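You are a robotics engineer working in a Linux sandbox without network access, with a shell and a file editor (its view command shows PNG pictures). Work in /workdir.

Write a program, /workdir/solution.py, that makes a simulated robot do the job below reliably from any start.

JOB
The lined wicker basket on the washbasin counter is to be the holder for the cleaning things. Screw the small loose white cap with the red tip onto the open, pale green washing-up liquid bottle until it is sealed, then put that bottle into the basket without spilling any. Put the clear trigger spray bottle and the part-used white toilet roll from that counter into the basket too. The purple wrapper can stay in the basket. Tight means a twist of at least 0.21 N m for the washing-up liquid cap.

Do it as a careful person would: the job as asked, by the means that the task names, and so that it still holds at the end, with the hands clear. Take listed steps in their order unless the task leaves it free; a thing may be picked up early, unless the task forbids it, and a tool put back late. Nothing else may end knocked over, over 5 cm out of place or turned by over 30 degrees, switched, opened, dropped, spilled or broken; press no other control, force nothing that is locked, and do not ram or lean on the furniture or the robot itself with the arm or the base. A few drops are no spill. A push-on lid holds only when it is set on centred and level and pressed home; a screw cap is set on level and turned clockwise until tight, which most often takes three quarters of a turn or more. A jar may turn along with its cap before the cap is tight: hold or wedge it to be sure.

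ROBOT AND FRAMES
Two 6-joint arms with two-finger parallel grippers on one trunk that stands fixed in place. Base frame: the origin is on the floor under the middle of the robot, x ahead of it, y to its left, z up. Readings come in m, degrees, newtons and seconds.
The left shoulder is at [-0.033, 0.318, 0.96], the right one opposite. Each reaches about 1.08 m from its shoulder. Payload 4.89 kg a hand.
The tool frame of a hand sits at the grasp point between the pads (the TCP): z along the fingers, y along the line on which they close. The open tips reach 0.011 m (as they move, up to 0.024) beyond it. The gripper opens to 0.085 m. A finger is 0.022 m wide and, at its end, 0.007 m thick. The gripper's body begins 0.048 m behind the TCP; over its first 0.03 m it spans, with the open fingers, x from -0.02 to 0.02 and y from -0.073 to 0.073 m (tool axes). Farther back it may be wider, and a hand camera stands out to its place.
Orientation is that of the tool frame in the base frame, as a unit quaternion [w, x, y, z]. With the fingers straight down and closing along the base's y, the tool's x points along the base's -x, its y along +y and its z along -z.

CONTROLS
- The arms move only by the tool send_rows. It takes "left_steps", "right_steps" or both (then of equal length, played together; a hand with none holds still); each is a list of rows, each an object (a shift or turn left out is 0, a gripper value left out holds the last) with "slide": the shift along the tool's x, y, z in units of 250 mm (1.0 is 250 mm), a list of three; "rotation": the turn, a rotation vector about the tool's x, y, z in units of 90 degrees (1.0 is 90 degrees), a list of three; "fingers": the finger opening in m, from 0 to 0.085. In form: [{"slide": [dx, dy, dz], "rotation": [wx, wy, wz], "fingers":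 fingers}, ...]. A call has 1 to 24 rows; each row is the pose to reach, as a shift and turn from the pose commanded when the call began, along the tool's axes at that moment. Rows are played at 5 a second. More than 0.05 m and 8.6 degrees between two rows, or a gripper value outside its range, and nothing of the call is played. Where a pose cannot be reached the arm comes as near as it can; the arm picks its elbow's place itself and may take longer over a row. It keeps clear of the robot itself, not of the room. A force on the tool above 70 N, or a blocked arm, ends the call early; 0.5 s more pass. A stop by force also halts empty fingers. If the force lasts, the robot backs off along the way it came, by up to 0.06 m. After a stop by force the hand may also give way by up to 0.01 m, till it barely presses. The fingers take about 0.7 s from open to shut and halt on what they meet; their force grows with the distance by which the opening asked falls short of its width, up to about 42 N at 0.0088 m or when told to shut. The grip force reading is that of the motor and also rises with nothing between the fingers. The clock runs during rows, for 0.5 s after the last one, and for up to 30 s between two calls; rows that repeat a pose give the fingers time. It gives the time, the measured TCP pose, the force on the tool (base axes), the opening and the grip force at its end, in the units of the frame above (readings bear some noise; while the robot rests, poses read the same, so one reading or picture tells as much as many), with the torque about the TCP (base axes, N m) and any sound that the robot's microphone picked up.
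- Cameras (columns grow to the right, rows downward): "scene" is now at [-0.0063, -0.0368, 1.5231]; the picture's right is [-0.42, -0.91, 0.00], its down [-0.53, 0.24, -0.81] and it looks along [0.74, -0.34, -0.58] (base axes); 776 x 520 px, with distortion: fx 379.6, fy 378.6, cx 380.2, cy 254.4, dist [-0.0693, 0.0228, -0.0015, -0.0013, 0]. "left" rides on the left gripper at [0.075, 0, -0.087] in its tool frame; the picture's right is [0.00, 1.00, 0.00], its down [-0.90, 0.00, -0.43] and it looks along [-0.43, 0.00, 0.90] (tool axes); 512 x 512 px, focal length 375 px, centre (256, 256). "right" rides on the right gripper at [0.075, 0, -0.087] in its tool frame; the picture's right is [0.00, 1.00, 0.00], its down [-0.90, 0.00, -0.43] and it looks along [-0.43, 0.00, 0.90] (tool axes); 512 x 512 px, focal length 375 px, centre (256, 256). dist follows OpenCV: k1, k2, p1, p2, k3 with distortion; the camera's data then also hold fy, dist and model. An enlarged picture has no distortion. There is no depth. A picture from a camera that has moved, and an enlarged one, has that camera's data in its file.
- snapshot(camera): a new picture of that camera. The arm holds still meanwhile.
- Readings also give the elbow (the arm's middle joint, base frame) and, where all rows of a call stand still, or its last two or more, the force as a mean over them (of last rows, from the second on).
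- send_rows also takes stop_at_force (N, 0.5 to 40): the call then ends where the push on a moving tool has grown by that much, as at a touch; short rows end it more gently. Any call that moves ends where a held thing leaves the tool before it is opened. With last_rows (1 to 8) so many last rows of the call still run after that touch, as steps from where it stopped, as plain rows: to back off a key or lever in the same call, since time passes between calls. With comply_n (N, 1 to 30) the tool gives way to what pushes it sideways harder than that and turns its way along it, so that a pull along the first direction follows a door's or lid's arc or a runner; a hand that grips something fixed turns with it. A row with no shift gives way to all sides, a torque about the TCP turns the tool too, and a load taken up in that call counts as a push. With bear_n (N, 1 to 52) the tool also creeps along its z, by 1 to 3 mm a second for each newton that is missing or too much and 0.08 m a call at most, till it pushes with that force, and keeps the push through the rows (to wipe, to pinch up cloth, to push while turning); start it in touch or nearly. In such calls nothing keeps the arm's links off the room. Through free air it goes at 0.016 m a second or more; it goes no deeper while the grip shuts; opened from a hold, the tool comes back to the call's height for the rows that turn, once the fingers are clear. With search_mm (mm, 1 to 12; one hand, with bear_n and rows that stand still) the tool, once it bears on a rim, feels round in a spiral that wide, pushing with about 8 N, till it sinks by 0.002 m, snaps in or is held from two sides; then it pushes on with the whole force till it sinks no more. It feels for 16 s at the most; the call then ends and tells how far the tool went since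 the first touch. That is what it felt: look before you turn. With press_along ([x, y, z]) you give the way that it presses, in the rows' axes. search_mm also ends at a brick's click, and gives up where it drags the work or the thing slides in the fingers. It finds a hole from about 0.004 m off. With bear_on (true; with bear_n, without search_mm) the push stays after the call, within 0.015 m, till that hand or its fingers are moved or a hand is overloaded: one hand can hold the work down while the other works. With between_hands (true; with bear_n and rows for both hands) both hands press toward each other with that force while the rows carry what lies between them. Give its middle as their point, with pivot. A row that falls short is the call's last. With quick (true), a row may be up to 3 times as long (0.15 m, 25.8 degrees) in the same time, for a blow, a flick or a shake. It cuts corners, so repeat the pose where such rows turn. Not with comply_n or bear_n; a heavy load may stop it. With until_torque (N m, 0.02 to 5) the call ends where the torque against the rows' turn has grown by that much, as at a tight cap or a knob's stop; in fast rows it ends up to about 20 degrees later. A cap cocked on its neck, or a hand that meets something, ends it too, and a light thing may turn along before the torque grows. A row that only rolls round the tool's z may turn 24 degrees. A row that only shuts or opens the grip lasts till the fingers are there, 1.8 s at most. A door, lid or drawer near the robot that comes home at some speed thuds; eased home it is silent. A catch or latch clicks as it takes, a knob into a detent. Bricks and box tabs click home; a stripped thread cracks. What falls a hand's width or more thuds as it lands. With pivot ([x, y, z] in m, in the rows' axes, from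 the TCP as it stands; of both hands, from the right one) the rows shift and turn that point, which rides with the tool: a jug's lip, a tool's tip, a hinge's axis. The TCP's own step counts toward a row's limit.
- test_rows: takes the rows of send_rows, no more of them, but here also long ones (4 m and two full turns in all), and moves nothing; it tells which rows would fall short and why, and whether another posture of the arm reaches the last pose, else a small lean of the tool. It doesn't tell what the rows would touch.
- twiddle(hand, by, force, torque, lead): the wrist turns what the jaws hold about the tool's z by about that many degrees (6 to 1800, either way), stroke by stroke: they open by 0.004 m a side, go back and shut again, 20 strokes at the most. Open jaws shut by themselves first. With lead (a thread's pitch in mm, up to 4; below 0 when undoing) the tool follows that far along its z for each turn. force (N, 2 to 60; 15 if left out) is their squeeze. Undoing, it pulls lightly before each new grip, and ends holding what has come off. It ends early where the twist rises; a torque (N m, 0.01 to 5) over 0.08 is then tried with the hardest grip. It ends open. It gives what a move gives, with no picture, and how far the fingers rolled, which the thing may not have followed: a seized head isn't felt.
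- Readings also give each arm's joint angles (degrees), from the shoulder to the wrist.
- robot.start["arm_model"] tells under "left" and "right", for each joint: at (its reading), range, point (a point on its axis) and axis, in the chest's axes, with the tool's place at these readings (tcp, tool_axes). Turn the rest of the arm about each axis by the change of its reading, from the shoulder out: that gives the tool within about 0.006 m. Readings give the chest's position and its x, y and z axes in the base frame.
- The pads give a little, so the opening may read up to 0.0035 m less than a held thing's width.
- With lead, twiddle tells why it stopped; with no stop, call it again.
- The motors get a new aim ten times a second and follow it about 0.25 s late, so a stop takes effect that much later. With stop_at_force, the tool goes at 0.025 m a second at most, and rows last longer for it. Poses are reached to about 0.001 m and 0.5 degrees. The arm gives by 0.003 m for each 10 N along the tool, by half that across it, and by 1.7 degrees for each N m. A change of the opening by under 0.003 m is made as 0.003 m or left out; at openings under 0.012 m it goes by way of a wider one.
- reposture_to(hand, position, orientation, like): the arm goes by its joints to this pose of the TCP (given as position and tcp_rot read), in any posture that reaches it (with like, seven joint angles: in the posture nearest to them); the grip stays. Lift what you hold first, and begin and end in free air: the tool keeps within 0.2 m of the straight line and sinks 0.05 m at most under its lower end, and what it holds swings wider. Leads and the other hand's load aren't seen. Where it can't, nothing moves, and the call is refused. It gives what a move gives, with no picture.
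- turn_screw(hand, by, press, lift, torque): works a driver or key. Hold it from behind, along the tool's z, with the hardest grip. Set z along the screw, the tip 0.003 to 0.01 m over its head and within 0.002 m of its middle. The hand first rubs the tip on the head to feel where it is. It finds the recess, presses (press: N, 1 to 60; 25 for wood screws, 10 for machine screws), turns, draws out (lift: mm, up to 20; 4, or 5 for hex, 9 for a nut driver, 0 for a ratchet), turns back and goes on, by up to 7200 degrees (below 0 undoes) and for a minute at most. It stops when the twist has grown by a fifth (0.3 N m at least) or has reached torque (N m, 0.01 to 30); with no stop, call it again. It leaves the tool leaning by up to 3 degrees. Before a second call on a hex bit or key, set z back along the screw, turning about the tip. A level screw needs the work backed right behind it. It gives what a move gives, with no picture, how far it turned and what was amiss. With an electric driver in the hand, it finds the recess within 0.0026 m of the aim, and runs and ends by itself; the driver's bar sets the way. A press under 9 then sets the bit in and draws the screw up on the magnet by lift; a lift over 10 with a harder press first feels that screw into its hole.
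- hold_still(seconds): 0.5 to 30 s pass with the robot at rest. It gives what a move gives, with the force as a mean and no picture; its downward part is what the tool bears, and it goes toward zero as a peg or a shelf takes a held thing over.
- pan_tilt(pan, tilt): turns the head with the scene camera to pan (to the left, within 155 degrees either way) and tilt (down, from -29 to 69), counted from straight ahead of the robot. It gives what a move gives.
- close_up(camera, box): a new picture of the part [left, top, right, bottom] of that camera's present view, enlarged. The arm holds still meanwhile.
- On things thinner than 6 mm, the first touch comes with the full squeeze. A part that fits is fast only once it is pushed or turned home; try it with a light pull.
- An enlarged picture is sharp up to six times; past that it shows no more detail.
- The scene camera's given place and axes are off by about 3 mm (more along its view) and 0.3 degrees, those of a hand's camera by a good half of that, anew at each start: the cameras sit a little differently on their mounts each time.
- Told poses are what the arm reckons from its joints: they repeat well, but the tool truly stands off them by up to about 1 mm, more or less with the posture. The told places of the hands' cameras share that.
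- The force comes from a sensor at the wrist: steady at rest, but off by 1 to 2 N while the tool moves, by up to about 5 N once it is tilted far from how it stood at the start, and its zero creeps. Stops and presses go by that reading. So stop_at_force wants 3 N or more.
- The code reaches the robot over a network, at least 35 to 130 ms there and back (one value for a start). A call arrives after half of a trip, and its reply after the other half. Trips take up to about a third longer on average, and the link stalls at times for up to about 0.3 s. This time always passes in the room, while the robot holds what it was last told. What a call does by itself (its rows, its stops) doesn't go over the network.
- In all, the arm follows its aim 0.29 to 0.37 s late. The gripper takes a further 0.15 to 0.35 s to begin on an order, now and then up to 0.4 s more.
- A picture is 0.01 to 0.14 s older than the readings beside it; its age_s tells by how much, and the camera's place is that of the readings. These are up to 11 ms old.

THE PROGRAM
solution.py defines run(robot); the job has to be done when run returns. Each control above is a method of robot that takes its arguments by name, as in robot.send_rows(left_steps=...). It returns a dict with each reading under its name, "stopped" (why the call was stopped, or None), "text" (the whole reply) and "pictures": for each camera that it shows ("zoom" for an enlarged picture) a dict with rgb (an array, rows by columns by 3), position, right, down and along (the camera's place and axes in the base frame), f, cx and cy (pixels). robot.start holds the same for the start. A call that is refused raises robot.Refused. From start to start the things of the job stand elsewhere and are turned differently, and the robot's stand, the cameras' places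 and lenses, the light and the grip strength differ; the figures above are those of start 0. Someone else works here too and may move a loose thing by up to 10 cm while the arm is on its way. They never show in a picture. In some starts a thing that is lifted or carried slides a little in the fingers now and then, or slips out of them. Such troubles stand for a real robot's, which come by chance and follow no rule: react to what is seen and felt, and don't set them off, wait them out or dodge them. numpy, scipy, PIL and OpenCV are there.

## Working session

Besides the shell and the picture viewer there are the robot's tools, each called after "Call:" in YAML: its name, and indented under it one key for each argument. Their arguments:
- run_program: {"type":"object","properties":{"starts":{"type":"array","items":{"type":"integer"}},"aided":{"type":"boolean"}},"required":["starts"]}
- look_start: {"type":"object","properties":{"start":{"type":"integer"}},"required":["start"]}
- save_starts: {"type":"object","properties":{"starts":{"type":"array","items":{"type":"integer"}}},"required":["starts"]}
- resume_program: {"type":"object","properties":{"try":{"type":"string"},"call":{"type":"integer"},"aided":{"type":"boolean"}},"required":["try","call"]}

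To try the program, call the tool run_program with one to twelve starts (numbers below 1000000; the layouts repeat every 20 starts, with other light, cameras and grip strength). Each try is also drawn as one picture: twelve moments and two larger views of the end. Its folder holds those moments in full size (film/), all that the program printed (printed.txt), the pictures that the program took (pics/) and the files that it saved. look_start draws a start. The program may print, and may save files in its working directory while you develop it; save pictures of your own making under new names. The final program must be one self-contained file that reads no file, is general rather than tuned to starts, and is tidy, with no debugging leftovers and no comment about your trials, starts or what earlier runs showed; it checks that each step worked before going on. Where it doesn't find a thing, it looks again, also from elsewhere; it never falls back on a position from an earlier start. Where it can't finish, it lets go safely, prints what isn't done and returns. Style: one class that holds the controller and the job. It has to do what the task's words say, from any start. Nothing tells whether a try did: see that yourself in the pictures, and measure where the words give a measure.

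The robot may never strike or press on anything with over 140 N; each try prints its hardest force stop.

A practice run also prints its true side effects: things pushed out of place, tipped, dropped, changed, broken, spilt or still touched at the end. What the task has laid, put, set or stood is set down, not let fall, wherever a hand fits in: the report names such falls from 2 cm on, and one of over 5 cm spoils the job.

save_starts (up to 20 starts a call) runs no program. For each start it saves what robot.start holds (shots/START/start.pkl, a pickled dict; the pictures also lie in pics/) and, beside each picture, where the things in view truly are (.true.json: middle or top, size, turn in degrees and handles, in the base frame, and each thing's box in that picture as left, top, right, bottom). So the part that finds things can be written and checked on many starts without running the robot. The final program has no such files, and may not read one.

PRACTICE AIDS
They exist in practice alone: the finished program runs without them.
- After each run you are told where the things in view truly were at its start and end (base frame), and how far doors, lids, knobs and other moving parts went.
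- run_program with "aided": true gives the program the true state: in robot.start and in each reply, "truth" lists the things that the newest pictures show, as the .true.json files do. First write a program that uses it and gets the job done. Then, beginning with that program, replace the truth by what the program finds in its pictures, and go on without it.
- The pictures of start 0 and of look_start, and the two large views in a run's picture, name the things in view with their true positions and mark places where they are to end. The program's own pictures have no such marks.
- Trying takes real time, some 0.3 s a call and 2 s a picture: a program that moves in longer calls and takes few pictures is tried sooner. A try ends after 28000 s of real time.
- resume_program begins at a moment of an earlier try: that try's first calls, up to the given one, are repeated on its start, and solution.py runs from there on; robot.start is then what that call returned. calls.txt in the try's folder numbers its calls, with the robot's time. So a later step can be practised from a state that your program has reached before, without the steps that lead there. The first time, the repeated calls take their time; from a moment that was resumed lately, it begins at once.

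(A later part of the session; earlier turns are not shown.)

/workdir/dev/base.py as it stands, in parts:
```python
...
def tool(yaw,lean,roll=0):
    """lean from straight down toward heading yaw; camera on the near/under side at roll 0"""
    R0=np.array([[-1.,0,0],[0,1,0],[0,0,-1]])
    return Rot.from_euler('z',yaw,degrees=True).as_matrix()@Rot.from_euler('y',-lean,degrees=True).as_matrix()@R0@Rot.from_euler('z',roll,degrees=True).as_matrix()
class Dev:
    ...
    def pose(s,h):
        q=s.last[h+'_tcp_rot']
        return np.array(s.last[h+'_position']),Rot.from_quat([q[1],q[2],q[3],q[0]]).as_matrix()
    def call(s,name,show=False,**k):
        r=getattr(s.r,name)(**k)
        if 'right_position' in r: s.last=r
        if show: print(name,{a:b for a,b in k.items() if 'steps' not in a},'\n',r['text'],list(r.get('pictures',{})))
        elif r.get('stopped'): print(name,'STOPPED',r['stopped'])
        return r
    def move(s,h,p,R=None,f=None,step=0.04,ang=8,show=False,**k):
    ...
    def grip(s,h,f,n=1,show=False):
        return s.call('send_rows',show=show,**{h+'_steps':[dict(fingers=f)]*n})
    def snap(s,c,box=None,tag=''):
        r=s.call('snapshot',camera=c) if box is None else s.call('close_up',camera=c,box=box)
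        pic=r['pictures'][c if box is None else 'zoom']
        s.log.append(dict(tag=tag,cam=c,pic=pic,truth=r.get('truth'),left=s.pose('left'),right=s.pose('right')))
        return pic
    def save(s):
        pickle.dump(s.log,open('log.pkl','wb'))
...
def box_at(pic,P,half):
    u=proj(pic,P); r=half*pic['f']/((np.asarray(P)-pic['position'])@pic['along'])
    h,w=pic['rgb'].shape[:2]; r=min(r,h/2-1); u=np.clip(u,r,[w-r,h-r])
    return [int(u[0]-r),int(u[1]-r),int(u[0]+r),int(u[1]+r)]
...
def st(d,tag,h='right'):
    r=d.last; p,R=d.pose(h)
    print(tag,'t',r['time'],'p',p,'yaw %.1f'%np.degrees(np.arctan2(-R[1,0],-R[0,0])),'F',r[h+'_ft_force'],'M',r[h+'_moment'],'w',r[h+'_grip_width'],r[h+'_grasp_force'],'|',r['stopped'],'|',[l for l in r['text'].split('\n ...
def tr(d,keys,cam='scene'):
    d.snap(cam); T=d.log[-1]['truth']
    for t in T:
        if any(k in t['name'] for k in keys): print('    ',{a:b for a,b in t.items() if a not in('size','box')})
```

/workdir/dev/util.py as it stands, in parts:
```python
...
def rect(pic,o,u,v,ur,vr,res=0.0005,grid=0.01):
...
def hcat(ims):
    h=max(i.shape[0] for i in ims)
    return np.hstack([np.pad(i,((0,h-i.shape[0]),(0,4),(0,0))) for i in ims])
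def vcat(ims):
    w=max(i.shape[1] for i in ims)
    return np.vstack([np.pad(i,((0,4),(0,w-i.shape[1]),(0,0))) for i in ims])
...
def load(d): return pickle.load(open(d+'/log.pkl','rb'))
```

```bash
cd /workdir; cat runs/007_start3/printed.txt | cut -c1-190
```

```text
start t 17.3 p [ 0.8169 -0.3775  1.0571] yaw 30.0 F [-0.9, 0.1, 0.4] M [0.05, 0.05, 0.02] w 0.0249 30.7 | None | []
turn0.0 t 18.9 p [ 0.8163 -0.3769  1.0568] yaw 10.0 F [-4.5, 0.5, 34.6] M [-0.01, 0.26, 0.03] w 0.0249 31.1 | None | []
turn0.1 t 20.6 p [ 0.8164 -0.3772  1.0565] yaw -9.8 F [-4.5, 0.3, 36.2] M [0.0, 0.26, 0.04] w 0.0249 30.8 | None | []
turn0.2 t 22.2 p [ 0.8165 -0.3773  1.0563] yaw -29.9 F [-4.2, 0.3, 34.4] M [-0.07, 0.09, 0.04] w 0.0249 30.9 | None | []
turn0.3 t 23.9 p [ 0.8163 -0.377   1.0558] yaw -49.9 F [-3.6, 0.4, 36.0] M [-0.06, 0.19, 0.03] w 0.0249 30.5 | None | []
     {'name': 'washing-up liquid bottle', 'centre': [0.816, -0.377, 0.944], 'yaw': -131.0, 'tilt': 0, 'foot_top_z': [0.848, 1.04]}
     {'name': 'washing-up liquid cap', 'centre': [0.816, -0.377, 1.049], 'yaw': 130.0, 'tilt': 0, 'foot_top_z': [1.03, 1.069]}
relax t 25.6 p [ 0.8168 -0.3775  1.056 ] yaw -49.9 F [0.6, -0.6, 1.9] M [-0.11, -0.19, -0.01] w 0.0249 30.2 | None | []
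open t 26.8 p [ 0.8168 -0.3775  1.055 ] yaw -49.9 F [-0.1, -0.2, -0.1] M [0.04, -0.03, 0.02] w 0.0356 0.0 | None | []
regrip t 30.7 p [ 0.817  -0.3772  1.056 ] yaw 29.9 F [-0.1, -0.1, -0.1] M [0.03, 0.01, 0.01] w 0.0244 31.1 | None | []
turn1.0 t 32.3 p [ 0.8167 -0.3763  1.0556] yaw 9.9 F [-3.3, 2.2, 36.0] M [0.05, 0.23, 0.05] w 0.0244 30.8 | None | []
turn1.1 t 34.0 p [ 0.8165 -0.3763  1.0553] yaw -10.1 F [-2.3, 2.0, 36.4] M [0.05, 0.15, 0.03] w 0.0244 30.9 | None | []
turn1.2 t 35.6 p [ 0.8165 -0.3766  1.0549] yaw -30.0 F [-3.1, 0.4, 34.1] M [-0.12, 0.01, 0.04] w 0.0244 30.4 | None | []
turn1.3 t 37.2 p [ 0.8166 -0.3767  1.0547] yaw -49.9 F [-3.3, 0.3, 33.7] M [-0.12, 0.09, 0.05] w 0.0244 30.9 | None | []
     {'name': 'washing-up liquid bottle', 'centre': [0.816, -0.376, 0.944], 'yaw': -133.0, 'tilt': 0, 'foot_top_z': [0.848, 1.04]}
     {'name': 'washing-up liquid cap', 'centre': [0.816, -0.376, 1.048], 'yaw': 50.0, 'tilt': 0, 'foot_top_z': [1.029, 1.068]}
relax t 39.0 p [ 0.817  -0.3773  1.055 ] yaw -49.9 F [0.8, -0.9, 2.0] M [-0.11, -0.24, 0.0] w 0.0244 31.0 | None | []
open t 40.2 p [ 0.8172 -0.3771  1.054 ] yaw -49.9 F [-0.2, -0.1, -0.2] M [0.02, -0.03, 0.01] w 0.0356 0.2 | None | []
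regrip t 44.1 p [ 0.8172 -0.3772  1.0546] yaw 29.7 F [-0.1, 0.3, -0.2] M [-0.01, 0.0, 0.01] w 0.0249 31.0 | None | []
turn2.0 t 45.7 p [ 0.8168 -0.3763  1.0542] yaw 9.8 F [-3.5, 1.8, 35.3] M [0.08, -0.09, 0.03] w 0.0249 30.3 | None | []
turn2.1 t 47.4 p [ 0.8167 -0.3764  1.0538] yaw -10.2 F [-1.7, 2.1, 34.7] M [0.02, -0.06, 0.04] w 0.0249 30.6 | None | []
turn2.2 t 49.0 p [ 0.8169 -0.3768  1.0535] yaw -29.9 F [-1.8, 2.1, 34.7] M [-0.1, 0.09, 0.03] w 0.0249 30.8 | None | []
turn2.3 t 50.7 p [ 0.8168 -0.3768  1.0532] yaw -50.1 F [-2.1, 2.4, 36.5] M [-0.14, 0.13, 0.04] w 0.0249 30.7 | None | []
     {'name': 'washing-up liquid bottle', 'centre': [0.817, -0.376, 0.944], 'yaw': -134.0, 'tilt': 0, 'foot_top_z': [0.848, 1.04]}
     {'name': 'washing-up liquid cap', 'centre': [0.817, -0.377, 1.047], 'yaw': -29.0, 'tilt': 0, 'foot_top_z': [1.028, 1.067]}
relax t 52.4 p [ 0.8169 -0.3772  1.0534] yaw -50.1 F [0.8, -0.3, 0.1] M [-0.06, -0.1, 0.0] w 0.0249 30.4 | None | []
open t 53.6 p [ 0.8172 -0.3773  1.0535] yaw -50.1 F [0.1, -0.1, -0.4] M [0.02, 0.01, 0.0] w 0.0356 0.0 | None | []
regrip t 57.9 p [ 0.8165 -0.3776  1.0532] yaw 29.8 F [-0.1, -0.1, 0.0] M [0.04, -0.01, 0.01] w 0.0249 31.3 | None | []
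turn3.0 t 59.5 p [ 0.8167 -0.3757  1.0525] yaw 10.3 F [-1.8, 3.2, 35.5] M [0.06, 0.03, 0.17] w 0.0249 31.2 | None | []
turn3.1 t 61.2 p [ 0.817  -0.3765  1.0514] yaw -9.8 F [1.2, 0.3, 34.6] M [0.09, -0.07, 0.29] w 0.0249 30.7 | None | []
turn3.2 t 62.8 p [ 0.8167 -0.3775  1.0507] yaw -29.4 F [-0.2, -1.1, 35.9] M [-0.04, -0.04, 0.35] w 0.0249 30.8 | None | []
turn3.3 t 64.5 p [ 0.8165 -0.3774  1.0504] yaw -49.5 F [-1.2, -1.0, 35.9] M [-0.05, 0.03, 0.37] w 0.0244 30.7 | None | []
     {'name': 'washing-up liquid bottle', 'centre': [0.817, -0.378, 0.944], 'yaw': -177.0, 'tilt': 0, 'foot_top_z': [0.848, 1.04]}
     {'name': 'washing-up liquid cap', 'centre': [0.817, -0.378, 1.047], 'yaw': -101.0, 'tilt': 0, 'foot_top_z': [1.027, 1.067]}
relax t 66.2 p [ 0.8164 -0.3769  1.0505] yaw -50.2 F [0.6, -0.9, 1.5] M [-0.12, -0.39, 0.0] w 0.0244 30.7 | None | []
open t 67.4 p [ 0.816  -0.3776  1.0496] yaw -50.2 F [-0.1, -0.3, -0.3] M [0.05, -0.02, -0.01] w 0.0356 0.0 | None | []
regrip t 71.7 p [ 0.8163 -0.377   1.0509] yaw 29.9 F [0.3, -0.4, -0.1] M [0.05, 0.01, 0.01] w 0.0244 31.1 | None | []
send_rows STOPPED stopped in row 5 (right hand): the torque grew by the amount asked; the commanded pose is now the measured one
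turn4.0 t 73.7 p [ 0.8169 -0.3758  1.0506] yaw 10.7 F [-1.0, 0.1, 2.1] M [0.01, -0.02, 0.0] w 0.0244 30.5 | stopped in row 5 (right hand): the torque grew by the amount asked; the commanded 
     {'name': 'washing-up liquid bottle', 'centre': [0.817, -0.376, 0.944], 'yaw': 163.0, 'tilt': 0, 'foot_top_z': [0.848, 1.04]}
     {'name': 'washing-up liquid cap', 'centre': [0.817, -0.376, 1.047], 'yaw': -120.0, 'tilt': 0, 'foot_top_z': [1.028, 1.067]}
relax t 75.4 p [ 0.8174 -0.3761  1.0506] yaw 10.7 F [-1.2, 0.2, 1.8] M [0.04, 0.02, 0.0] w 0.0244 30.9 | None | []
open t 76.7 p [ 0.8174 -0.3761  1.0501] yaw 10.7 F [-0.1, -0.3, -0.2] M [0.03, -0.02, 0.02] w 0.0356 0.0 | None | []
     {'name': 'washing-up liquid bottle', 'centre': [0.817, -0.376, 0.944], 'yaw': 163.0, 'tilt': 0, 'foot_top_z': [0.848, 1.04]}
     {'name': 'washing-up liquid cap', 'centre': [0.817, -0.376, 1.047], 'yaw': -120.0, 'tilt': 0, 'foot_top_z': [1.028, 1.067]}
```

```bash
cd /workdir; cat dev/base.py > solution.py; cat >> solution.py <<'EOF'
def lower(d,z1,h='right',lim=8):
    p,R=d.pose(h)
    for z in np.arange(p[2]-0.015,z1-0.001,-0.015):
        r=d.move(h,[p[0],p[1],z],R,stop_at_force=lim,step=0.005); st(d,'  low')
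        if r['stopped']: break
def run(robot):
    d=Dev(robot); h='right'
    d.call('hold_still',seconds=0.5)
    k=np.array([0.76,-0.189]); ax=np.array([np.cos(np.radians(-5)),np.sin(np.radians(-5))])
    R=tool(0,30); z=R[:,2]
    c=np.array([0.817,-0.376,1.036]); g=c-0.016*z
    d.move(h,g-0.09*z+[0,0,0.02],R,f=0.05); d.move(h,g+[0,0,0.04],R); d.move(h,g,R); d.grip(h,0.0); st(d,'grip'); d.snap(h)
    d.move(h,g+[0,0,0.225],R); st(d,'lift'); 
    R2=tool(40,30); off=R2@R.T@(g-c)
    t=np.r_[k+ax*0.0,1.036+0.225]+off
    d.move(h,t,R2); st(d,'over'); tr(d,['liquid','purple'])
    d.move(h,t-[0,0,0.04],R2)
    lower(d,1.04); tr(d,['liquid','purple']); d.snap(h); d.snap('left')
    d.grip(h,0.05); p,R=d.pose(h); d.move(h,p+[0,0,0.08]); tr(d,['liquid','purple']); d.snap(h)
    d.move(h,[0.62,-0.3,1.25],tool(20,10));d.snap(h)
    d.move(h,[0.45,-0.55,1.25],tool(0,0)); p=d.snap('scene'); d.snap('scene',box_at(p,[k[0],k[1],1.0],0.17))
    d.save()
EOF
python3 - <<'EOF'
import sys; sys.path.insert(0,'dev')
from util import *
def top(pic,z,grid=0.01):
    return rect(pic,[0,0,z],[0,-1,0],[1,0,0],(0.0,1.05),(0.5,1.0),0.0007,0.02)
S=pickle.load(open('shots/9/start.pkl','rb'))
A=load('runs/003_start0')
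save('tmp/a.png',vcat([top(S['pictures']['right'],0.848),top(A[2]['pic'],0.848)]))
EOF
```

```text
(no output)
```

Call:
resume_program:
  try: "runs/007_start3"
  call: 59
  aided: true

```text
start 3: the program ran to its end; ended at 112 s after 34 calls; force stops 0; side effects: none; picture: runs/008_start3/film.png
truly, at the start (base frame, m): washing-up liquid bottle middle [0.817, -0.377, 0.944], turned -130.0 degrees; lined wicker basket middle [0.76, -0.189, 0.948], turned -5.0 degrees; glass cleaner spray middle [0.753, -0.473, 0.978], turned -8.0 degrees; part-used toilet roll middle [0.653, -0.366, 0.896], turned 124.0 degrees; dark teal towel middle [0.494, 0.343, 1.288], its own corners [[0.61, 0.317, 0.894], [0.386, 0.372, 0.886], [0.362, 0.341, 1.283], [0.593, 0.292, 1.274]], 7% lying open
truly, at the end (base frame, m): washing-up liquid bottle middle [0.762, -0.187, 0.955], turned -156.0 degrees; lined wicker basket middle [0.76, -0.189, 0.948], turned -5.0 degrees; glass cleaner spray middle [0.753, -0.473, 0.978], turned -8.0 degrees; part-used toilet roll middle [0.653, -0.366, 0.896], turned 124.0 degrees; red spray trigger middle [0.713, -0.467, 1.068], turned to -0.0 degrees (shut 0.0, open 22.0); heater cord middle [0.304, -0.848, 1.34]; dark teal towel middle [0.494, 0.343, 1.288], its own corners [[0.61, 0.317, 0.894], [0.386, 0.372, 0.886], [0.362, 0.341, 1.283], [0.593, 0.292, 1.274]], 7% lying open; blue tap lever middle [0.849, -0.704, 1.248], turned to 0.0 degrees (shut 0.0, open 90.0); hot tap knob middle [0.826, -0.733, 1.096], turned to 0.0 degrees (shut 0.0, open 90.0); washing-up liquid cap middle [0.762, -0.187, 1.059], turned -80.0 degrees
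truly, parts that move: red spray trigger turns from 0 (shut) to 22 (open) degrees: -0 at the start, -0 to -0 on the way, -0 at the end; blue tap lever turns from 0 (shut) to 90 (open) degrees: 0 at the start, 0 to 0 on the way, 0 at the end; hot tap knob turns from 0 (shut) to 90 (open) degrees: 0 at the start, 0 to 0 on the way, 0 at the end
.1953  1.1753] yaw 40.1 F [-0.6, 0.3, -1.6] M [-0.03, -0.01, -0.03] w 0.0249 31.2 | None | []
  low t 95.6 p [ 0.7539 -0.1938  1.1596] yaw 40.1 F [-0.6, 0.1, -1.4] M [-0.02, 0.02, -0.02] w 0.0249 30.7 | None | []
  low t 96.8 p [ 0.7543 -0.1949  1.1453] yaw 40.1 F [-0.4, 0.0, -1.6] M [0.0, 0.02, 0.01] w 0.0249 30.9 | None | []
  low t 98.3 p [ 0.7538 -0.1943  1.1303] yaw 40.3 F [-0.3, 0.1, -1.3] M [-0.01, 0.07, -0.01] w 0.0249 30.9 | None | []
  low t 99.7 p [ 0.754  -0.1945  1.1144] yaw 39.6 F [-0.5, 0.1, -1.4] M [0.0, 0.04, -0.02] w 0.0249 30.8 | None | []
  low t 101.0 p [ 0.7542 -0.1952  1.0997] yaw 40.1 F [-0.3, 0.1, -1.4] M [0.0, 0.05, -0.02] w 0.0249 30.7 | None | []
  low t 102.2 p [ 0.7538 -0.1947  1.0854] yaw 40.1 F [-0.5, 0.3, -1.6] M [-0.02, 0.02, -0.02] w 0.0249 31.0 | None | []
  low t 103.7 p [ 0.754  -0.1935  1.0696] yaw 40.6 F [-0.4, 0.1, -1.7] M [0.01, 0.01, -0.01] w 0.0249 30.9 | None | []
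send_rows STOPPED stopped in row 3 (right hand): the force on the tool changed by as much as was asked; the commanded pose now lies on the row's line, as far along as the tool got
  short by 0.0066 at [ 0.754  -0.1946  1.0549]
  low t 105.1 p [ 0.754  -0.195   1.0615] yaw 40.1 F [-0.6, 0.3, 1.4] M [0.01, 0.04, -0.01] w 0.0249 31.2 | stopped in row 3 (right hand): the force on the tool changed by as much as was asked; the commanded pose now lies on the row's line, as far along as the tool got | ["stopped in row 3 (right hand): the force on the tool changed by as much as was asked; the commanded pose now lies on the row's line, as far along as the tool got"]
     {'name': 'washing-up liquid bottle', 'centre': [0.761, -0.188, 0.956], 'yaw': -157.0, 'tilt': 1, 'foot_top_z': [0.859, 1.052]}
     {'name': 'washing-up liquid cap', 'centre': [0.761, -0.19, 1.059], 'yaw': -80.0, 'tilt': 1, 'foot_top_z': [1.039, 1.078]}
     {'name': 'purple toilet roll pack', 'centre': [0.756, -0.178, 0.899], 'corners': [[0.838, -0.24, 0.863], [0.847, -0.136, 0.895], [0.678, -0.12, 0.859], [0.667, -0.223, 0.861]], 'top_z': 1.0}
     {'name': 'washing-up liquid bottle', 'centre': [0.762, -0.187, 0.955], 'yaw': -156.0, 'tilt': 0, 'foot_top_z': [0.859, 1.051]}
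     {'name': 'washing-up liquid cap', 'centre': [0.762, -0.187, 1.059], 'yaw': -80.0, 'tilt': 0, 'foot_top_z': [1.039, 1.078]}
     {'name': 'purple toilet roll pack', 'centre': [0.756, -0.179, 0.899], 'corners': [[0.838, -0.24, 0.863], [0.847, -0.136, 0.896], [0.678, -0.12, 0.859], [0.667, -0.223, 0.861]], 'top_z': 0.999}
```

View /workdir/tmp/a.png

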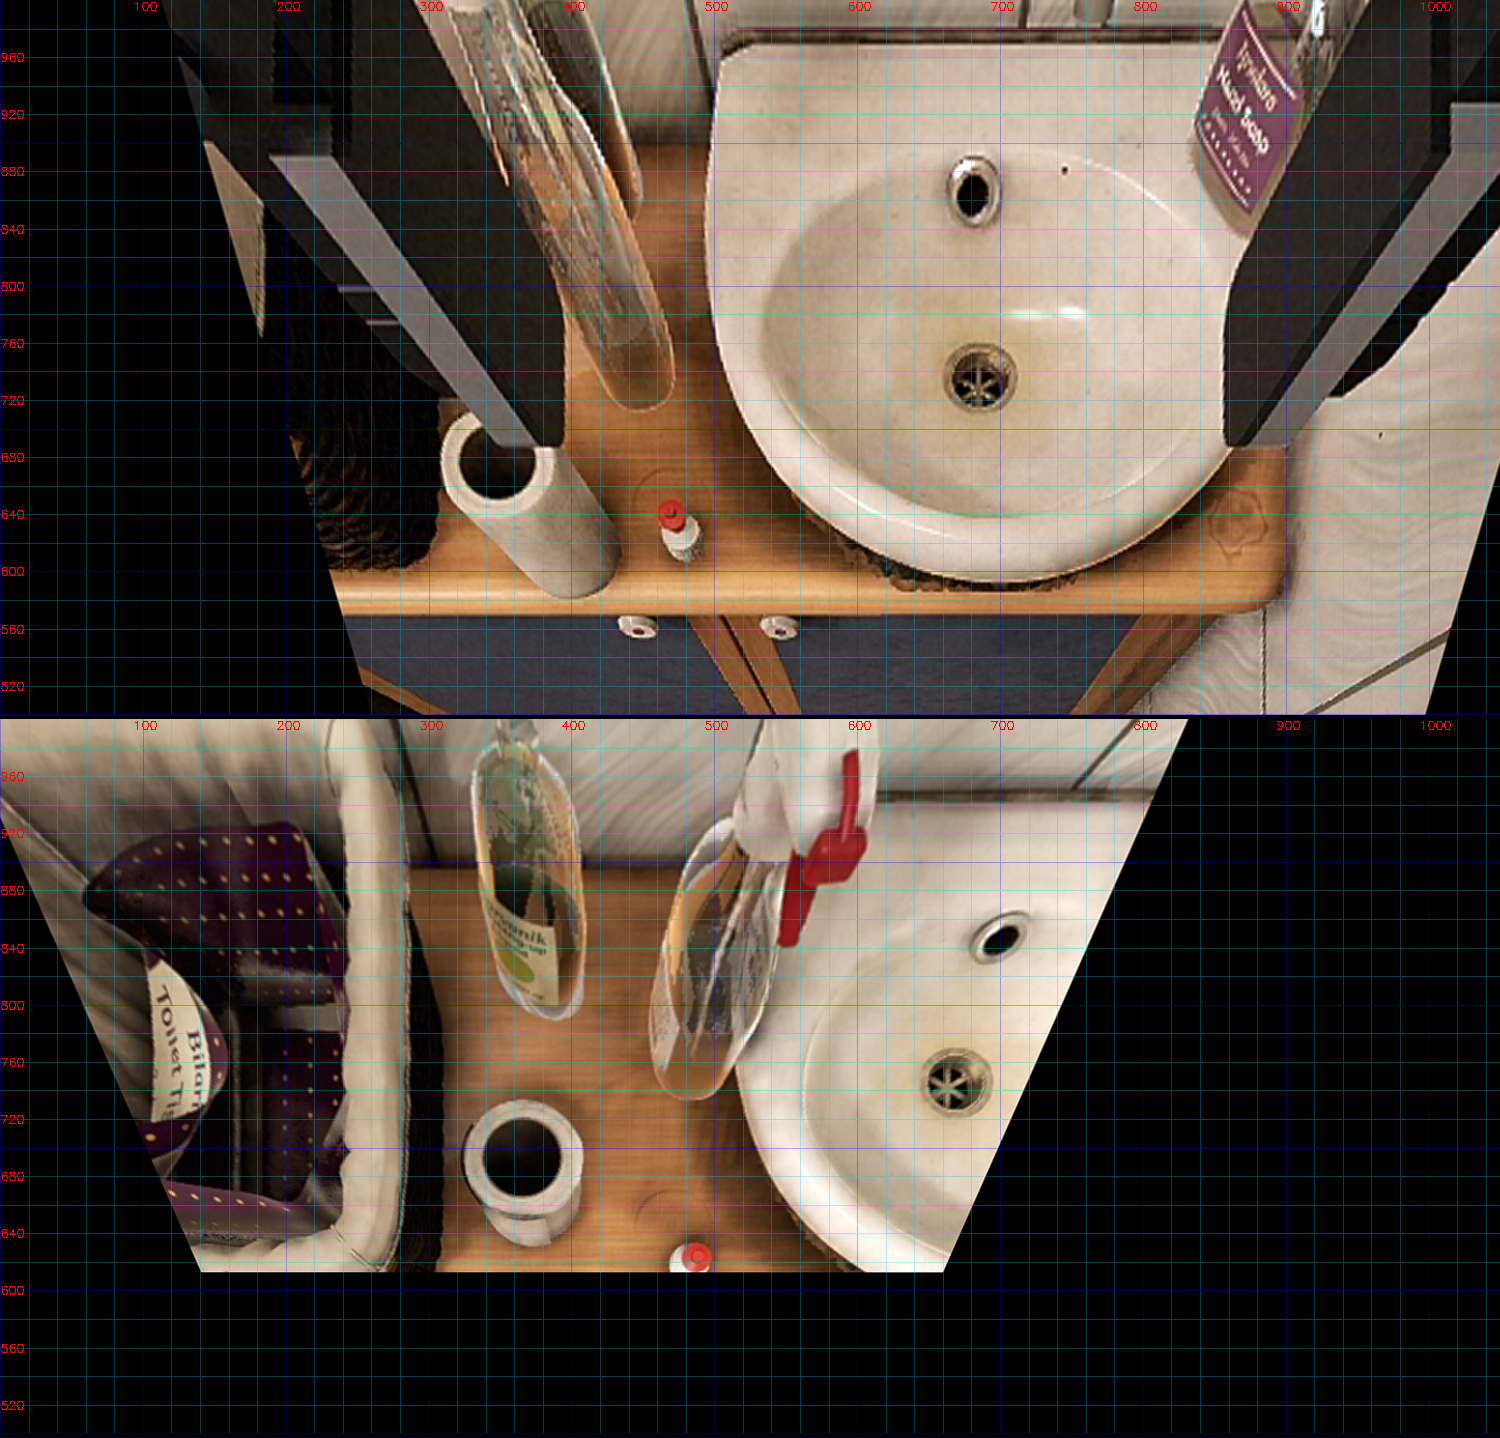

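```bash
cd /workdir; ls runs; head -12 runs/008_start3/printed.txt | cut -c1-200; python3 - <<'EOF'
import sys; sys.path.insert(0,'dev')
from util import *
A=load('runs/008_start3')
ims=[cv2.resize(l['pic']['rgb'],(500,500*l['pic']['rgb'].shape[0]//l['pic']['rgb'].shape[1])) for l in A if 'dist' not in l['pic']]
print(len(ims))
save('tmp/a.png',vcat([hcat(ims[i:i+3]) for i in range(0,len(ims),3)]))
EOF
```

```text
002_start17
003_start0
004_start11
004_start14
005_start3
006_start3
007_start3
008_start3
grip t 84.5 p [ 0.8089 -0.3762  1.0499] yaw 0.4 F [-0.5, -0.7, 0.0] M [0.15, -0.03, 0.08] w 0.0249 30.8 | None | []
lift t 86.4 p [ 0.8088 -0.3768  1.274 ] yaw 0.1 F [-0.2, -0.7, -2.4] M [0.14, -0.02, 0.05] w 0.0249 30.2 | None | []
over t 88.1 p [ 0.7542 -0.1931  1.2753] yaw 40.0 F [-0.5, -0.6, -1.8] M [0.07, -0.02, 0.03] w 0.0249 30.7 | None | []
     {'name': 'washing-up liquid bottle', 'centre': [0.761, -0.187, 1.169], 'yaw': -157.0, 'tilt': 1, 'foot_top_z': [1.073, 1.266]}
     {'name': 'washing-up liquid cap', 'centre': [0.761, -0.188, 1.273], 'yaw': -80.0, 'tilt': 1, 'foot_top_z': [1.253, 1.292]}
     {'name': 'purple toilet roll pack', 'centre': [0.761, -0.181, 0.922], 'corners': [[0.842, -0.243, 0.859], [0.85, -0.139, 0.859], [0.679, -0.126, 0.859], [0.671, -0.23, 0.859]], 'top_z': 1.022}
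  low t 90.4 p [ 0.7543 -0.1946  1.2196] yaw 40.1 F [-0.7, -0.1, -1.5] M [0.02, -0.01, -0.01] w 0.0249 31.0 | None | []
  low t 91.7 p [ 0.7534 -0.1947  1.2046] yaw 40.1 F [-0.7, 0.3, -1.4] M [-0.04, 0.0, -0.04] w 0.0249 30.6 | None | []
  low t 92.9 p [ 0.7541 -0.1943  1.1896] yaw 40.1 F [-0.5, 0.0, -1.4] M [-0.02, 0.01, -0.01] w 0.0249 30.7 | None | []
  low t 94.2 p [ 0.754  -0.1953  1.1753] yaw 40.1 F [-0.6, 0.3, -1.6] M [-0.03, -0.01, -0.03] w 0.0249 31.2 | None | []
  low t 95.6 p [ 0.7539 -0.1938  1.1596] yaw 40.1 F [-0.6, 0.1, -1.4] M [-0.02, 0.02, -0.02] w 0.0249 30.7 | None | []
  low t 96.8 p [ 0.7543 -0.1949  1.1453] yaw 40.1 F [-0.4, 0.0, -1.6] M [0.0, 0.02, 0.01] w 0.0249 30.9 | None | []
6
```

View /workdir/tmp/a.png

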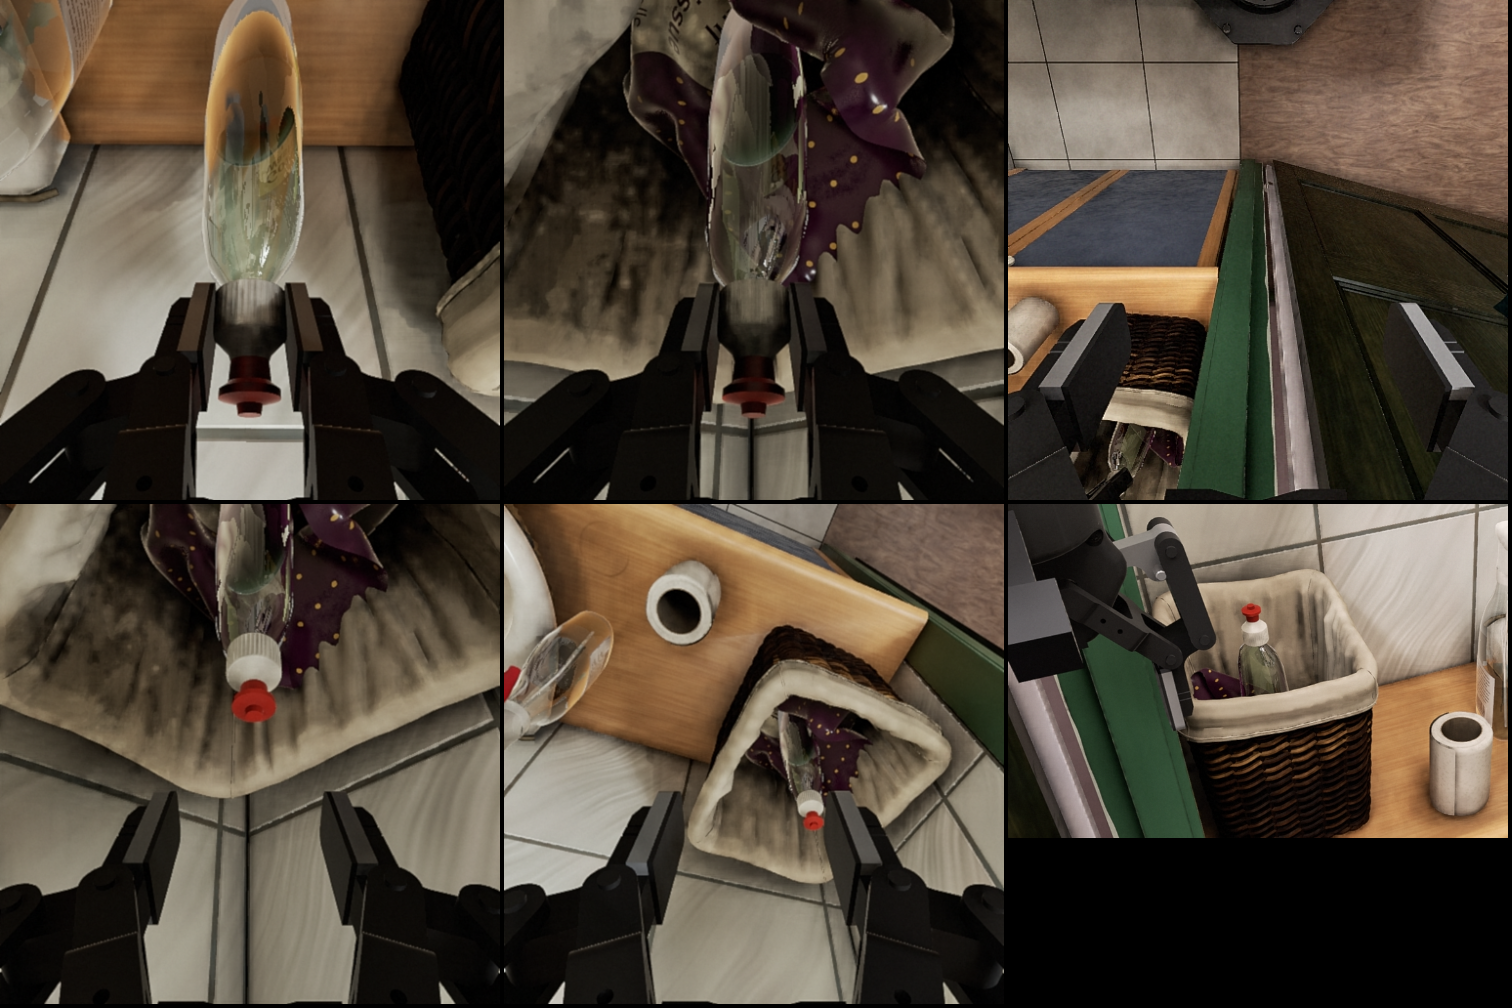

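```bash
cd /workdir; python3 - <<'EOF'
import sys; sys.path.insert(0,'dev')
from util import *
B=load('runs/004_start14'); A=load('runs/003_start0')
ims=[]
for l,ax in ((B[-2],0),(B[-3],1),(B[-1],1)):
    p,R=l['right']; ims.append(rect(l['pic'],p,R[:,ax],-R[:,2],(-0.11,0.11),(-0.04,0.22),0.0004))
save('tmp/a.png',hcat(ims))
k=[0.707,-0.226]
ims=[rect(B[8]['pic'],[k[0],k[1],z],[0,-1,0],[1,0,0],(-0.12,0.12),(-0.14,0.14),0.0004) for z in (1.04,0.859)]
ims.append(rect(B[7]['pic'],[k[0]-0.11,k[1],0.848],[0,-1,0],[0,0,1],(-0.12,0.12),(-0.04,0.24),0.0005))
save('tmp/b.png',hcat(ims)); print(B[8]['pic']['position'],B[7]['pic']['position'])
EOF
```

```text
[ 0.6375 -0.2303  1.3531] [ 0.3341 -0.3     1.1002]
```

View /workdir/tmp/a.png

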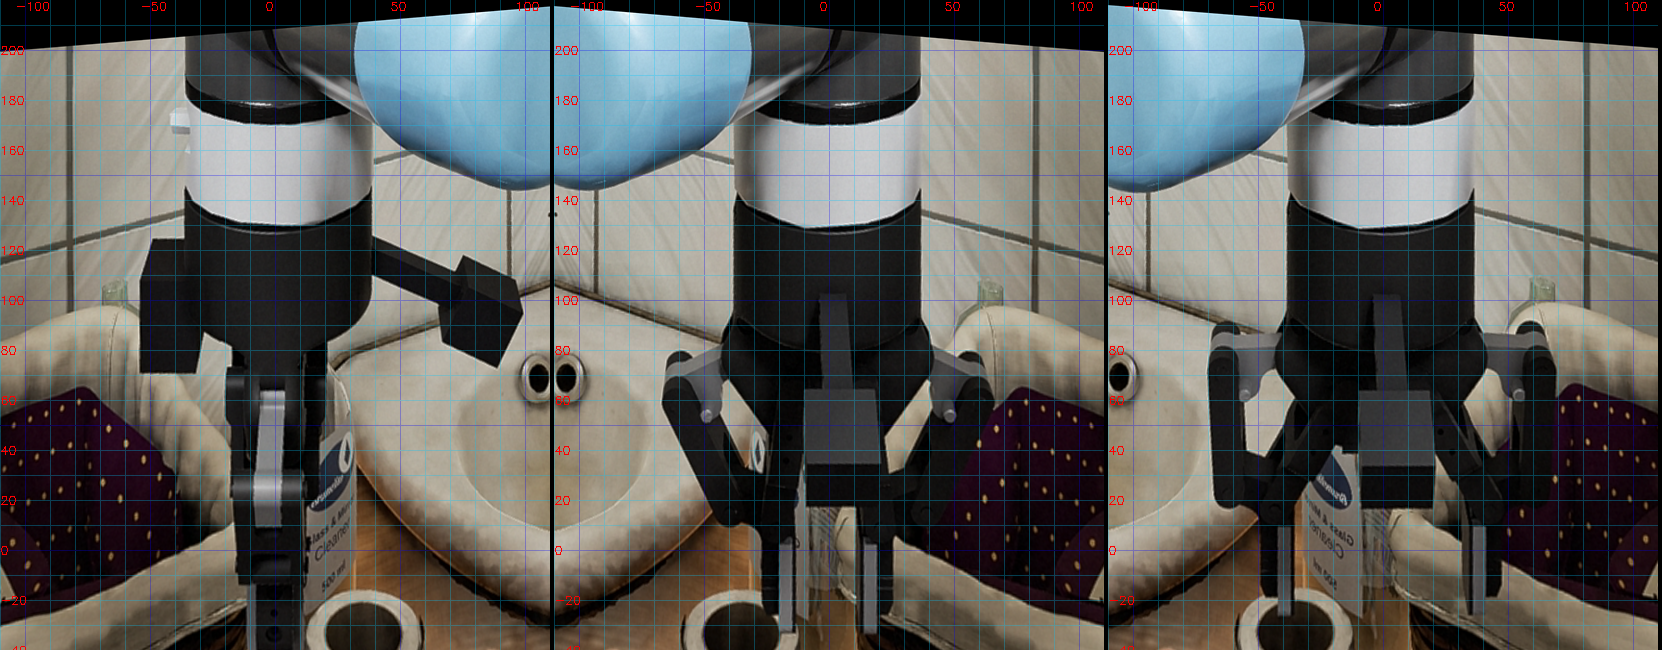

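View /workdir/tmp/b.png

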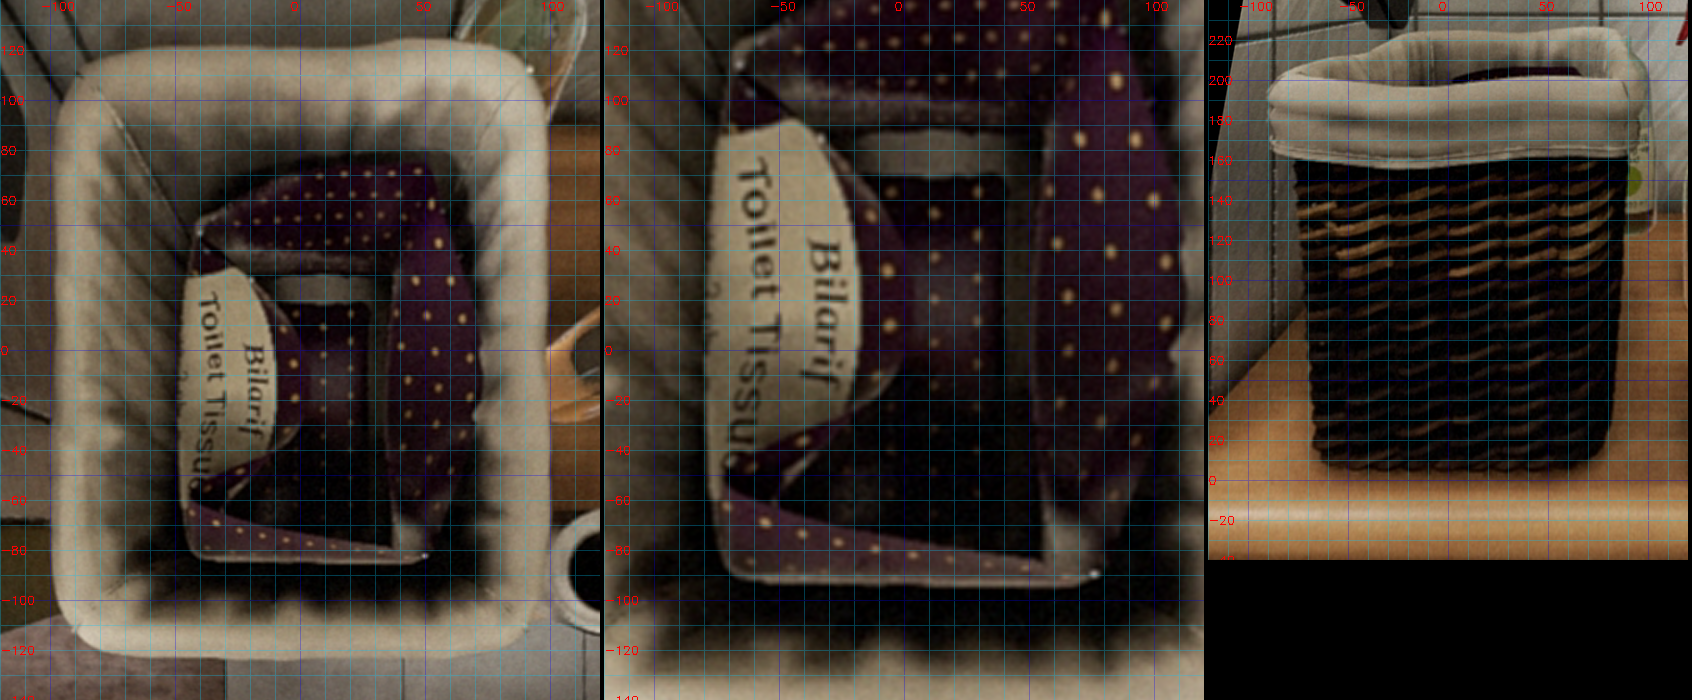

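```bash
cd /workdir; cat runs/008_start3/calls.txt | tr '\n' ';' | tail -c 900; cat dev/base.py > solution.py; cat >> solution.py <<'EOF'
def run(robot):
    d=Dev(robot); h='right'
    d.call('hold_still',seconds=0.5); st(d,'start')
    k=np.array([0.76,-0.189,0]); u=np.array([np.cos(np.radians(-5)),np.sin(np.radians(-5)),0]); v=np.cross([0,0,1],u)
    def at(yaw,a,b,z=1.056,**kw):
        R=tool(yaw,30); return d.move(h,k+a*u+b*v+[0,0,z]-0.016*R[:,2],R,**kw)
    for yaw,dirs in ((-5,[(0,1),(0,-1)]),(85,[(1,0),(-1,0)])):
        at(yaw,0,0,ang=5)
        for a,b in dirs:
            for s in ((0.03,0.036,0.042,0.048,0.054) if b else (0.058,0.064,0.07,0.076,0.082)):
                r=at(yaw,a*s,b*s,step=0.01); F=np.array(r['right_ft_force'])
                print('u,v',a*s,b*s,'Fu %.1f Fv %.1f Fz %.1f'%(F@u,F@v,F[2]),r['right_moment'])
            d.snap('scene')
            for t in d.log[-1]['truth']:
                if 'liquid' in t['name'] or 'basket' in t['name']:
                    c=np.array(t['centre'])-k; print('     ',t['name'],'u %.3f v %.3f'%(c@u,c@v),t['yaw'],t['tilt'],t['foot_top_z'])
            at(yaw,0,0,step=0.01)
EOF
```

```text
.5 s send_rows;50 64.5 s snapshot;51 66.2 s send_rows;52 67.4 s send_rows;53 70.3 s send_rows;54 71.7 s send_rows;55 73.7 s send_rows;56 73.8 s snapshot;57 75.4 s send_rows;58 76.7 s send_rows;59 77.9 s send_rows;60 79.0 s hold_still;61 80.4 s send_rows;62 81.4 s send_rows;63 82.5 s send_rows;64 84.5 s send_rows;65 84.6 s snapshot;66 86.4 s send_rows;67 88.1 s send_rows;68 88.1 s snapshot;69 89.2 s send_rows;70 90.4 s send_rows;71 91.7 s send_rows;72 92.9 s send_rows;73 94.2 s send_rows;74 95.6 s send_rows;75 96.8 s send_rows;76 98.3 s send_rows;77 99.7 s send_rows;78 101.0 s send_rows;79 102.2 s send_rows;80 103.7 s send_rows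;81 105.1 s send_rows;82 105.2 s snapshot;83 105.2 s snapshot;84 105.3 s snapshot;85 106.7 s send_rows;86 108.0 s send_rows;87 108.0 s snapshot;88 108.1 s snapshot;89 109.9 s send_rows;90 110.1 s snapshot;91 112.3 s send_rows;92 112.4 s snapshot;93 112.5 s close_up;
```

Call:
resume_program:
  try: "runs/008_start3"
  call: 80
  aided: true

```text
start 3: the program ran to its end; ended at 141 s after 31 calls; force stops 0; side effects: dish soap/cap is still touched; picture: runs/009_start3/film.png
truly, at the start (base frame, m): washing-up liquid bottle middle [0.817, -0.377, 0.944], turned -130.0 degrees; lined wicker basket middle [0.76, -0.189, 0.948], turned -5.0 degrees; glass cleaner spray middle [0.753, -0.473, 0.978], turned -8.0 degrees; part-used toilet roll middle [0.653, -0.366, 0.896], turned 124.0 degrees; dark teal towel middle [0.494, 0.343, 1.288], its own corners [[0.61, 0.317, 0.894], [0.386, 0.372, 0.886], [0.362, 0.341, 1.283], [0.593, 0.292, 1.274]], 7% lying open
truly, at the end (base frame, m): washing-up liquid bottle middle [0.758, -0.188, 0.963], turned -112.0 degrees; lined wicker basket middle [0.746, -0.193, 0.948], turned -6.0 degrees; glass cleaner spray middle [0.753, -0.473, 0.978], turned -8.0 degrees; part-used toilet roll middle [0.653, -0.366, 0.896], turned 124.0 degrees; washing-up liquid cap middle [0.76, -0.188, 1.066], turned -36.0 degrees; purple toilet roll pack middle [0.737, -0.19, 0.906]; red spray trigger middle [0.713, -0.467, 1.068], turned to -0.0 degrees (shut 0.0, open 22.0); dark teal towel middle [0.494, 0.343, 1.288], its own corners [[0.61, 0.317, 0.894], [0.386, 0.372, 0.886], [0.362, 0.341, 1.283], [0.593, 0.292, 1.274]], 7% lying open
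truly, parts that move: blue tap lever turns from 0 (shut) to 90 (open) degrees: 0 at the start, 0 to 0 on the way, 0 at the end; red spray trigger turns from 0 (shut) to 22 (open) degrees: -0 at the start, -0 to -0 on the way, -0 at the end
start t 104.7 p [ 0.754  -0.1936  1.07  ] yaw 40.5 F [-0.6, -0.1, -1.6] M [0.02, 0.0, -0.01] w 0.0249 30.7 | None | []
u,v 0.0 0.03 Fu -0.2 Fv -0.9 Fz -1.9 [0.16, 0.0, 0.07]
u,v 0.0 0.036 Fu -0.5 Fv -1.4 Fz -2.1 [0.25, -0.04, 0.1]
u,v 0.0 0.042 Fu -0.2 Fv -1.3 Fz -2.5 [0.21, -0.03, 0.09]
u,v 0.0 0.048 Fu -1.0 Fv -6.8 Fz -2.2 [0.4, -0.09, 0.41]
  short by 0.0071 at [ 0.75673685 -0.13450824  1.06985641]
u,v 0.0 0.054 Fu -0.4 Fv -28.2 Fz -3.2 [1.15, -0.24, 1.24]
      washing-up liquid bottle u 0.002 v 0.049 160.0 1 [0.867, 1.06]
      lined wicker basket u -0.000 v 0.003 -5.0 0 [0.848, 1.048]
      washing-up liquid cap u 0.002 v 0.047 -124.0 1 [1.047, 1.087]
  short by 0.0107 at [ 0.75203044 -0.18830275  1.06985641]
u,v 0.0 -0.03 Fu -0.2 Fv -0.7 Fz -1.9 [0.16, 0.01, 0.06]
u,v 0.0 -0.036 Fu -0.0 Fv -0.9 Fz -2.1 [0.16, 0.04, 0.07]
u,v 0.0 -0.042 Fu -0.0 Fv -0.8 Fz -2.2 [0.15, 0.02, 0.05]
u,v 0.0 -0.048 Fu -0.7 Fv 0.5 Fz -2.1 [0.48, 0.0, 0.07]
u,v 0.0 -0.054 Fu 0.1 Fv 0.4 Fz -2.2 [0.47, -0.01, 0.1]
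      washing-up liquid bottle u 0.002 v -0.054 158.0 0 [0.868, 1.06]
      lined wicker basket u 0.001 v -0.006 -5.0 0 [0.848, 1.048]
      washing-up liquid cap u 0.001 v -0.055 -126.0 0 [1.047, 1.086]
u,v 0.058 0.0 Fu -1.1 Fv 0.9 Fz -1.4 [-0.18, -0.08, -0.06]
u,v 0.064 0.0 Fu -0.9 Fv 1.0 Fz -1.4 [-0.19, -0.07, -0.05]
u,v 0.07 0.0 Fu -1.2 Fv 0.6 Fz -1.7 [-0.14, -0.1, -0.07]
u,v 0.076 0.0 Fu -2.3 Fv 0.6 Fz -1.7 [-0.09, 0.17, -0.01]
u,v 0.082 0.0 Fu -4.4 Fv 1.3 Fz -2.0 [-0.24, -0.24, -0.19]
      washing-up liquid bottle u 0.080 v 0.001 -112.0 0 [0.868, 1.061]
      lined wicker basket u 0.011 v -0.006 -6.0 0 [0.848, 1.048]
      washing-up liquid cap u 0.080 v 0.001 -36.0 1 [1.048, 1.087]
u,v -0.058 0.0 Fu 0.9 Fv 0.6 Fz -1.9 [-0.09, -0.3, -0.04]
u,v -0.064 0.0 Fu 0.7 Fv 0.8 Fz -1.8 [-0.14, -0.35, -0.05]
u,v -0.07 0.0 Fu 1.1 Fv 1.2 Fz -1.4 [-0.19, -0.34, -0.03]
u,v -0.076 0.0 Fu 0.8 Fv 0.9 Fz -1.6 [-0.18, -0.37, -0.03]
u,v -0.082 0.0 Fu 0.8 Fv 0.7 Fz -1.9 [-0.14, -0.32, -0.02]
      washing-up liquid bottle u -0.083 v 0.002 -112.0 1 [0.868, 1.06]
      lined wicker basket u -0.014 v -0.005 -6.0 0 [0.848, 1.048]
      washing-up liquid cap u -0.081 v 0.001 -35.0 1 [1.047, 1.087]
```

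```bash
cd /workdir; cat runs/009_start3/printed.txt | cut -c1-160
```

```text
start t 104.7 p [ 0.754  -0.1936  1.07  ] yaw 40.5 F [-0.6, -0.1, -1.6] M [0.02, 0.0, -0.01] w 0.0249 30.7 | None | []
u,v 0.0 0.03 Fu -0.2 Fv -0.9 Fz -1.9 [0.16, 0.0, 0.07]
u,v 0.0 0.036 Fu -0.5 Fv -1.4 Fz -2.1 [0.25, -0.04, 0.1]
u,v 0.0 0.042 Fu -0.2 Fv -1.3 Fz -2.5 [0.21, -0.03, 0.09]
u,v 0.0 0.048 Fu -1.0 Fv -6.8 Fz -2.2 [0.4, -0.09, 0.41]
  short by 0.0071 at [ 0.75673685 -0.13450824  1.06985641]
u,v 0.0 0.054 Fu -0.4 Fv -28.2 Fz -3.2 [1.15, -0.24, 1.24]
      washing-up liquid bottle u 0.002 v 0.049 160.0 1 [0.867, 1.06]
      lined wicker basket u -0.000 v 0.003 -5.0 0 [0.848, 1.048]
      washing-up liquid cap u 0.002 v 0.047 -124.0 1 [1.047, 1.087]
  short by 0.0107 at [ 0.75203044 -0.18830275  1.06985641]
u,v 0.0 -0.03 Fu -0.2 Fv -0.7 Fz -1.9 [0.16, 0.01, 0.06]
u,v 0.0 -0.036 Fu -0.0 Fv -0.9 Fz -2.1 [0.16, 0.04, 0.07]
u,v 0.0 -0.042 Fu -0.0 Fv -0.8 Fz -2.2 [0.15, 0.02, 0.05]
u,v 0.0 -0.048 Fu -0.7 Fv 0.5 Fz -2.1 [0.48, 0.0, 0.07]
u,v 0.0 -0.054 Fu 0.1 Fv 0.4 Fz -2.2 [0.47, -0.01, 0.1]
      washing-up liquid bottle u 0.002 v -0.054 158.0 0 [0.868, 1.06]
      lined wicker basket u 0.001 v -0.006 -5.0 0 [0.848, 1.048]
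      washing-up liquid cap u 0.001 v -0.055 -126.0 0 [1.047, 1.086]
u,v 0.058 0.0 Fu -1.1 Fv 0.9 Fz -1.4 [-0.18, -0.08, -0.06]
u,v 0.064 0.0 Fu -0.9 Fv 1.0 Fz -1.4 [-0.19, -0.07, -0.05]
u,v 0.07 0.0 Fu -1.2 Fv 0.6 Fz -1.7 [-0.14, -0.1, -0.07]
u,v 0.076 0.0 Fu -2.3 Fv 0.6 Fz -1.7 [-0.09, 0.17, -0.01]
u,v 0.082 0.0 Fu -4.4 Fv 1.3 Fz -2.0 [-0.24, -0.24, -0.19]
      washing-up liquid bottle u 0.080 v 0.001 -112.0 0 [0.868, 1.061]
      lined wicker basket u 0.011 v -0.006 -6.0 0 [0.848, 1.048]
      washing-up liquid cap u 0.080 v 0.001 -36.0 1 [1.048, 1.087]
u,v -0.058 0.0 Fu 0.9 Fv 0.6 Fz -1.9 [-0.09, -0.3, -0.04]
u,v -0.064 0.0 Fu 0.7 Fv 0.8 Fz -1.8 [-0.14, -0.35, -0.05]
u,v -0.07 0.0 Fu 1.1 Fv 1.2 Fz -1.4 [-0.19, -0.34, -0.03]
u,v -0.076 0.0 Fu 0.8 Fv 0.9 Fz -1.6 [-0.18, -0.37, -0.03]
u,v -0.082 0.0 Fu 0.8 Fv 0.7 Fz -1.9 [-0.14, -0.32, -0.02]
      washing-up liquid bottle u -0.083 v 0.002 -112.0 1 [0.868, 1.06]
      lined wicker basket u -0.014 v -0.005 -6.0 0 [0.848, 1.048]
      washing-up liquid cap u -0.081 v 0.001 -35.0 1 [1.047, 1.087]
```

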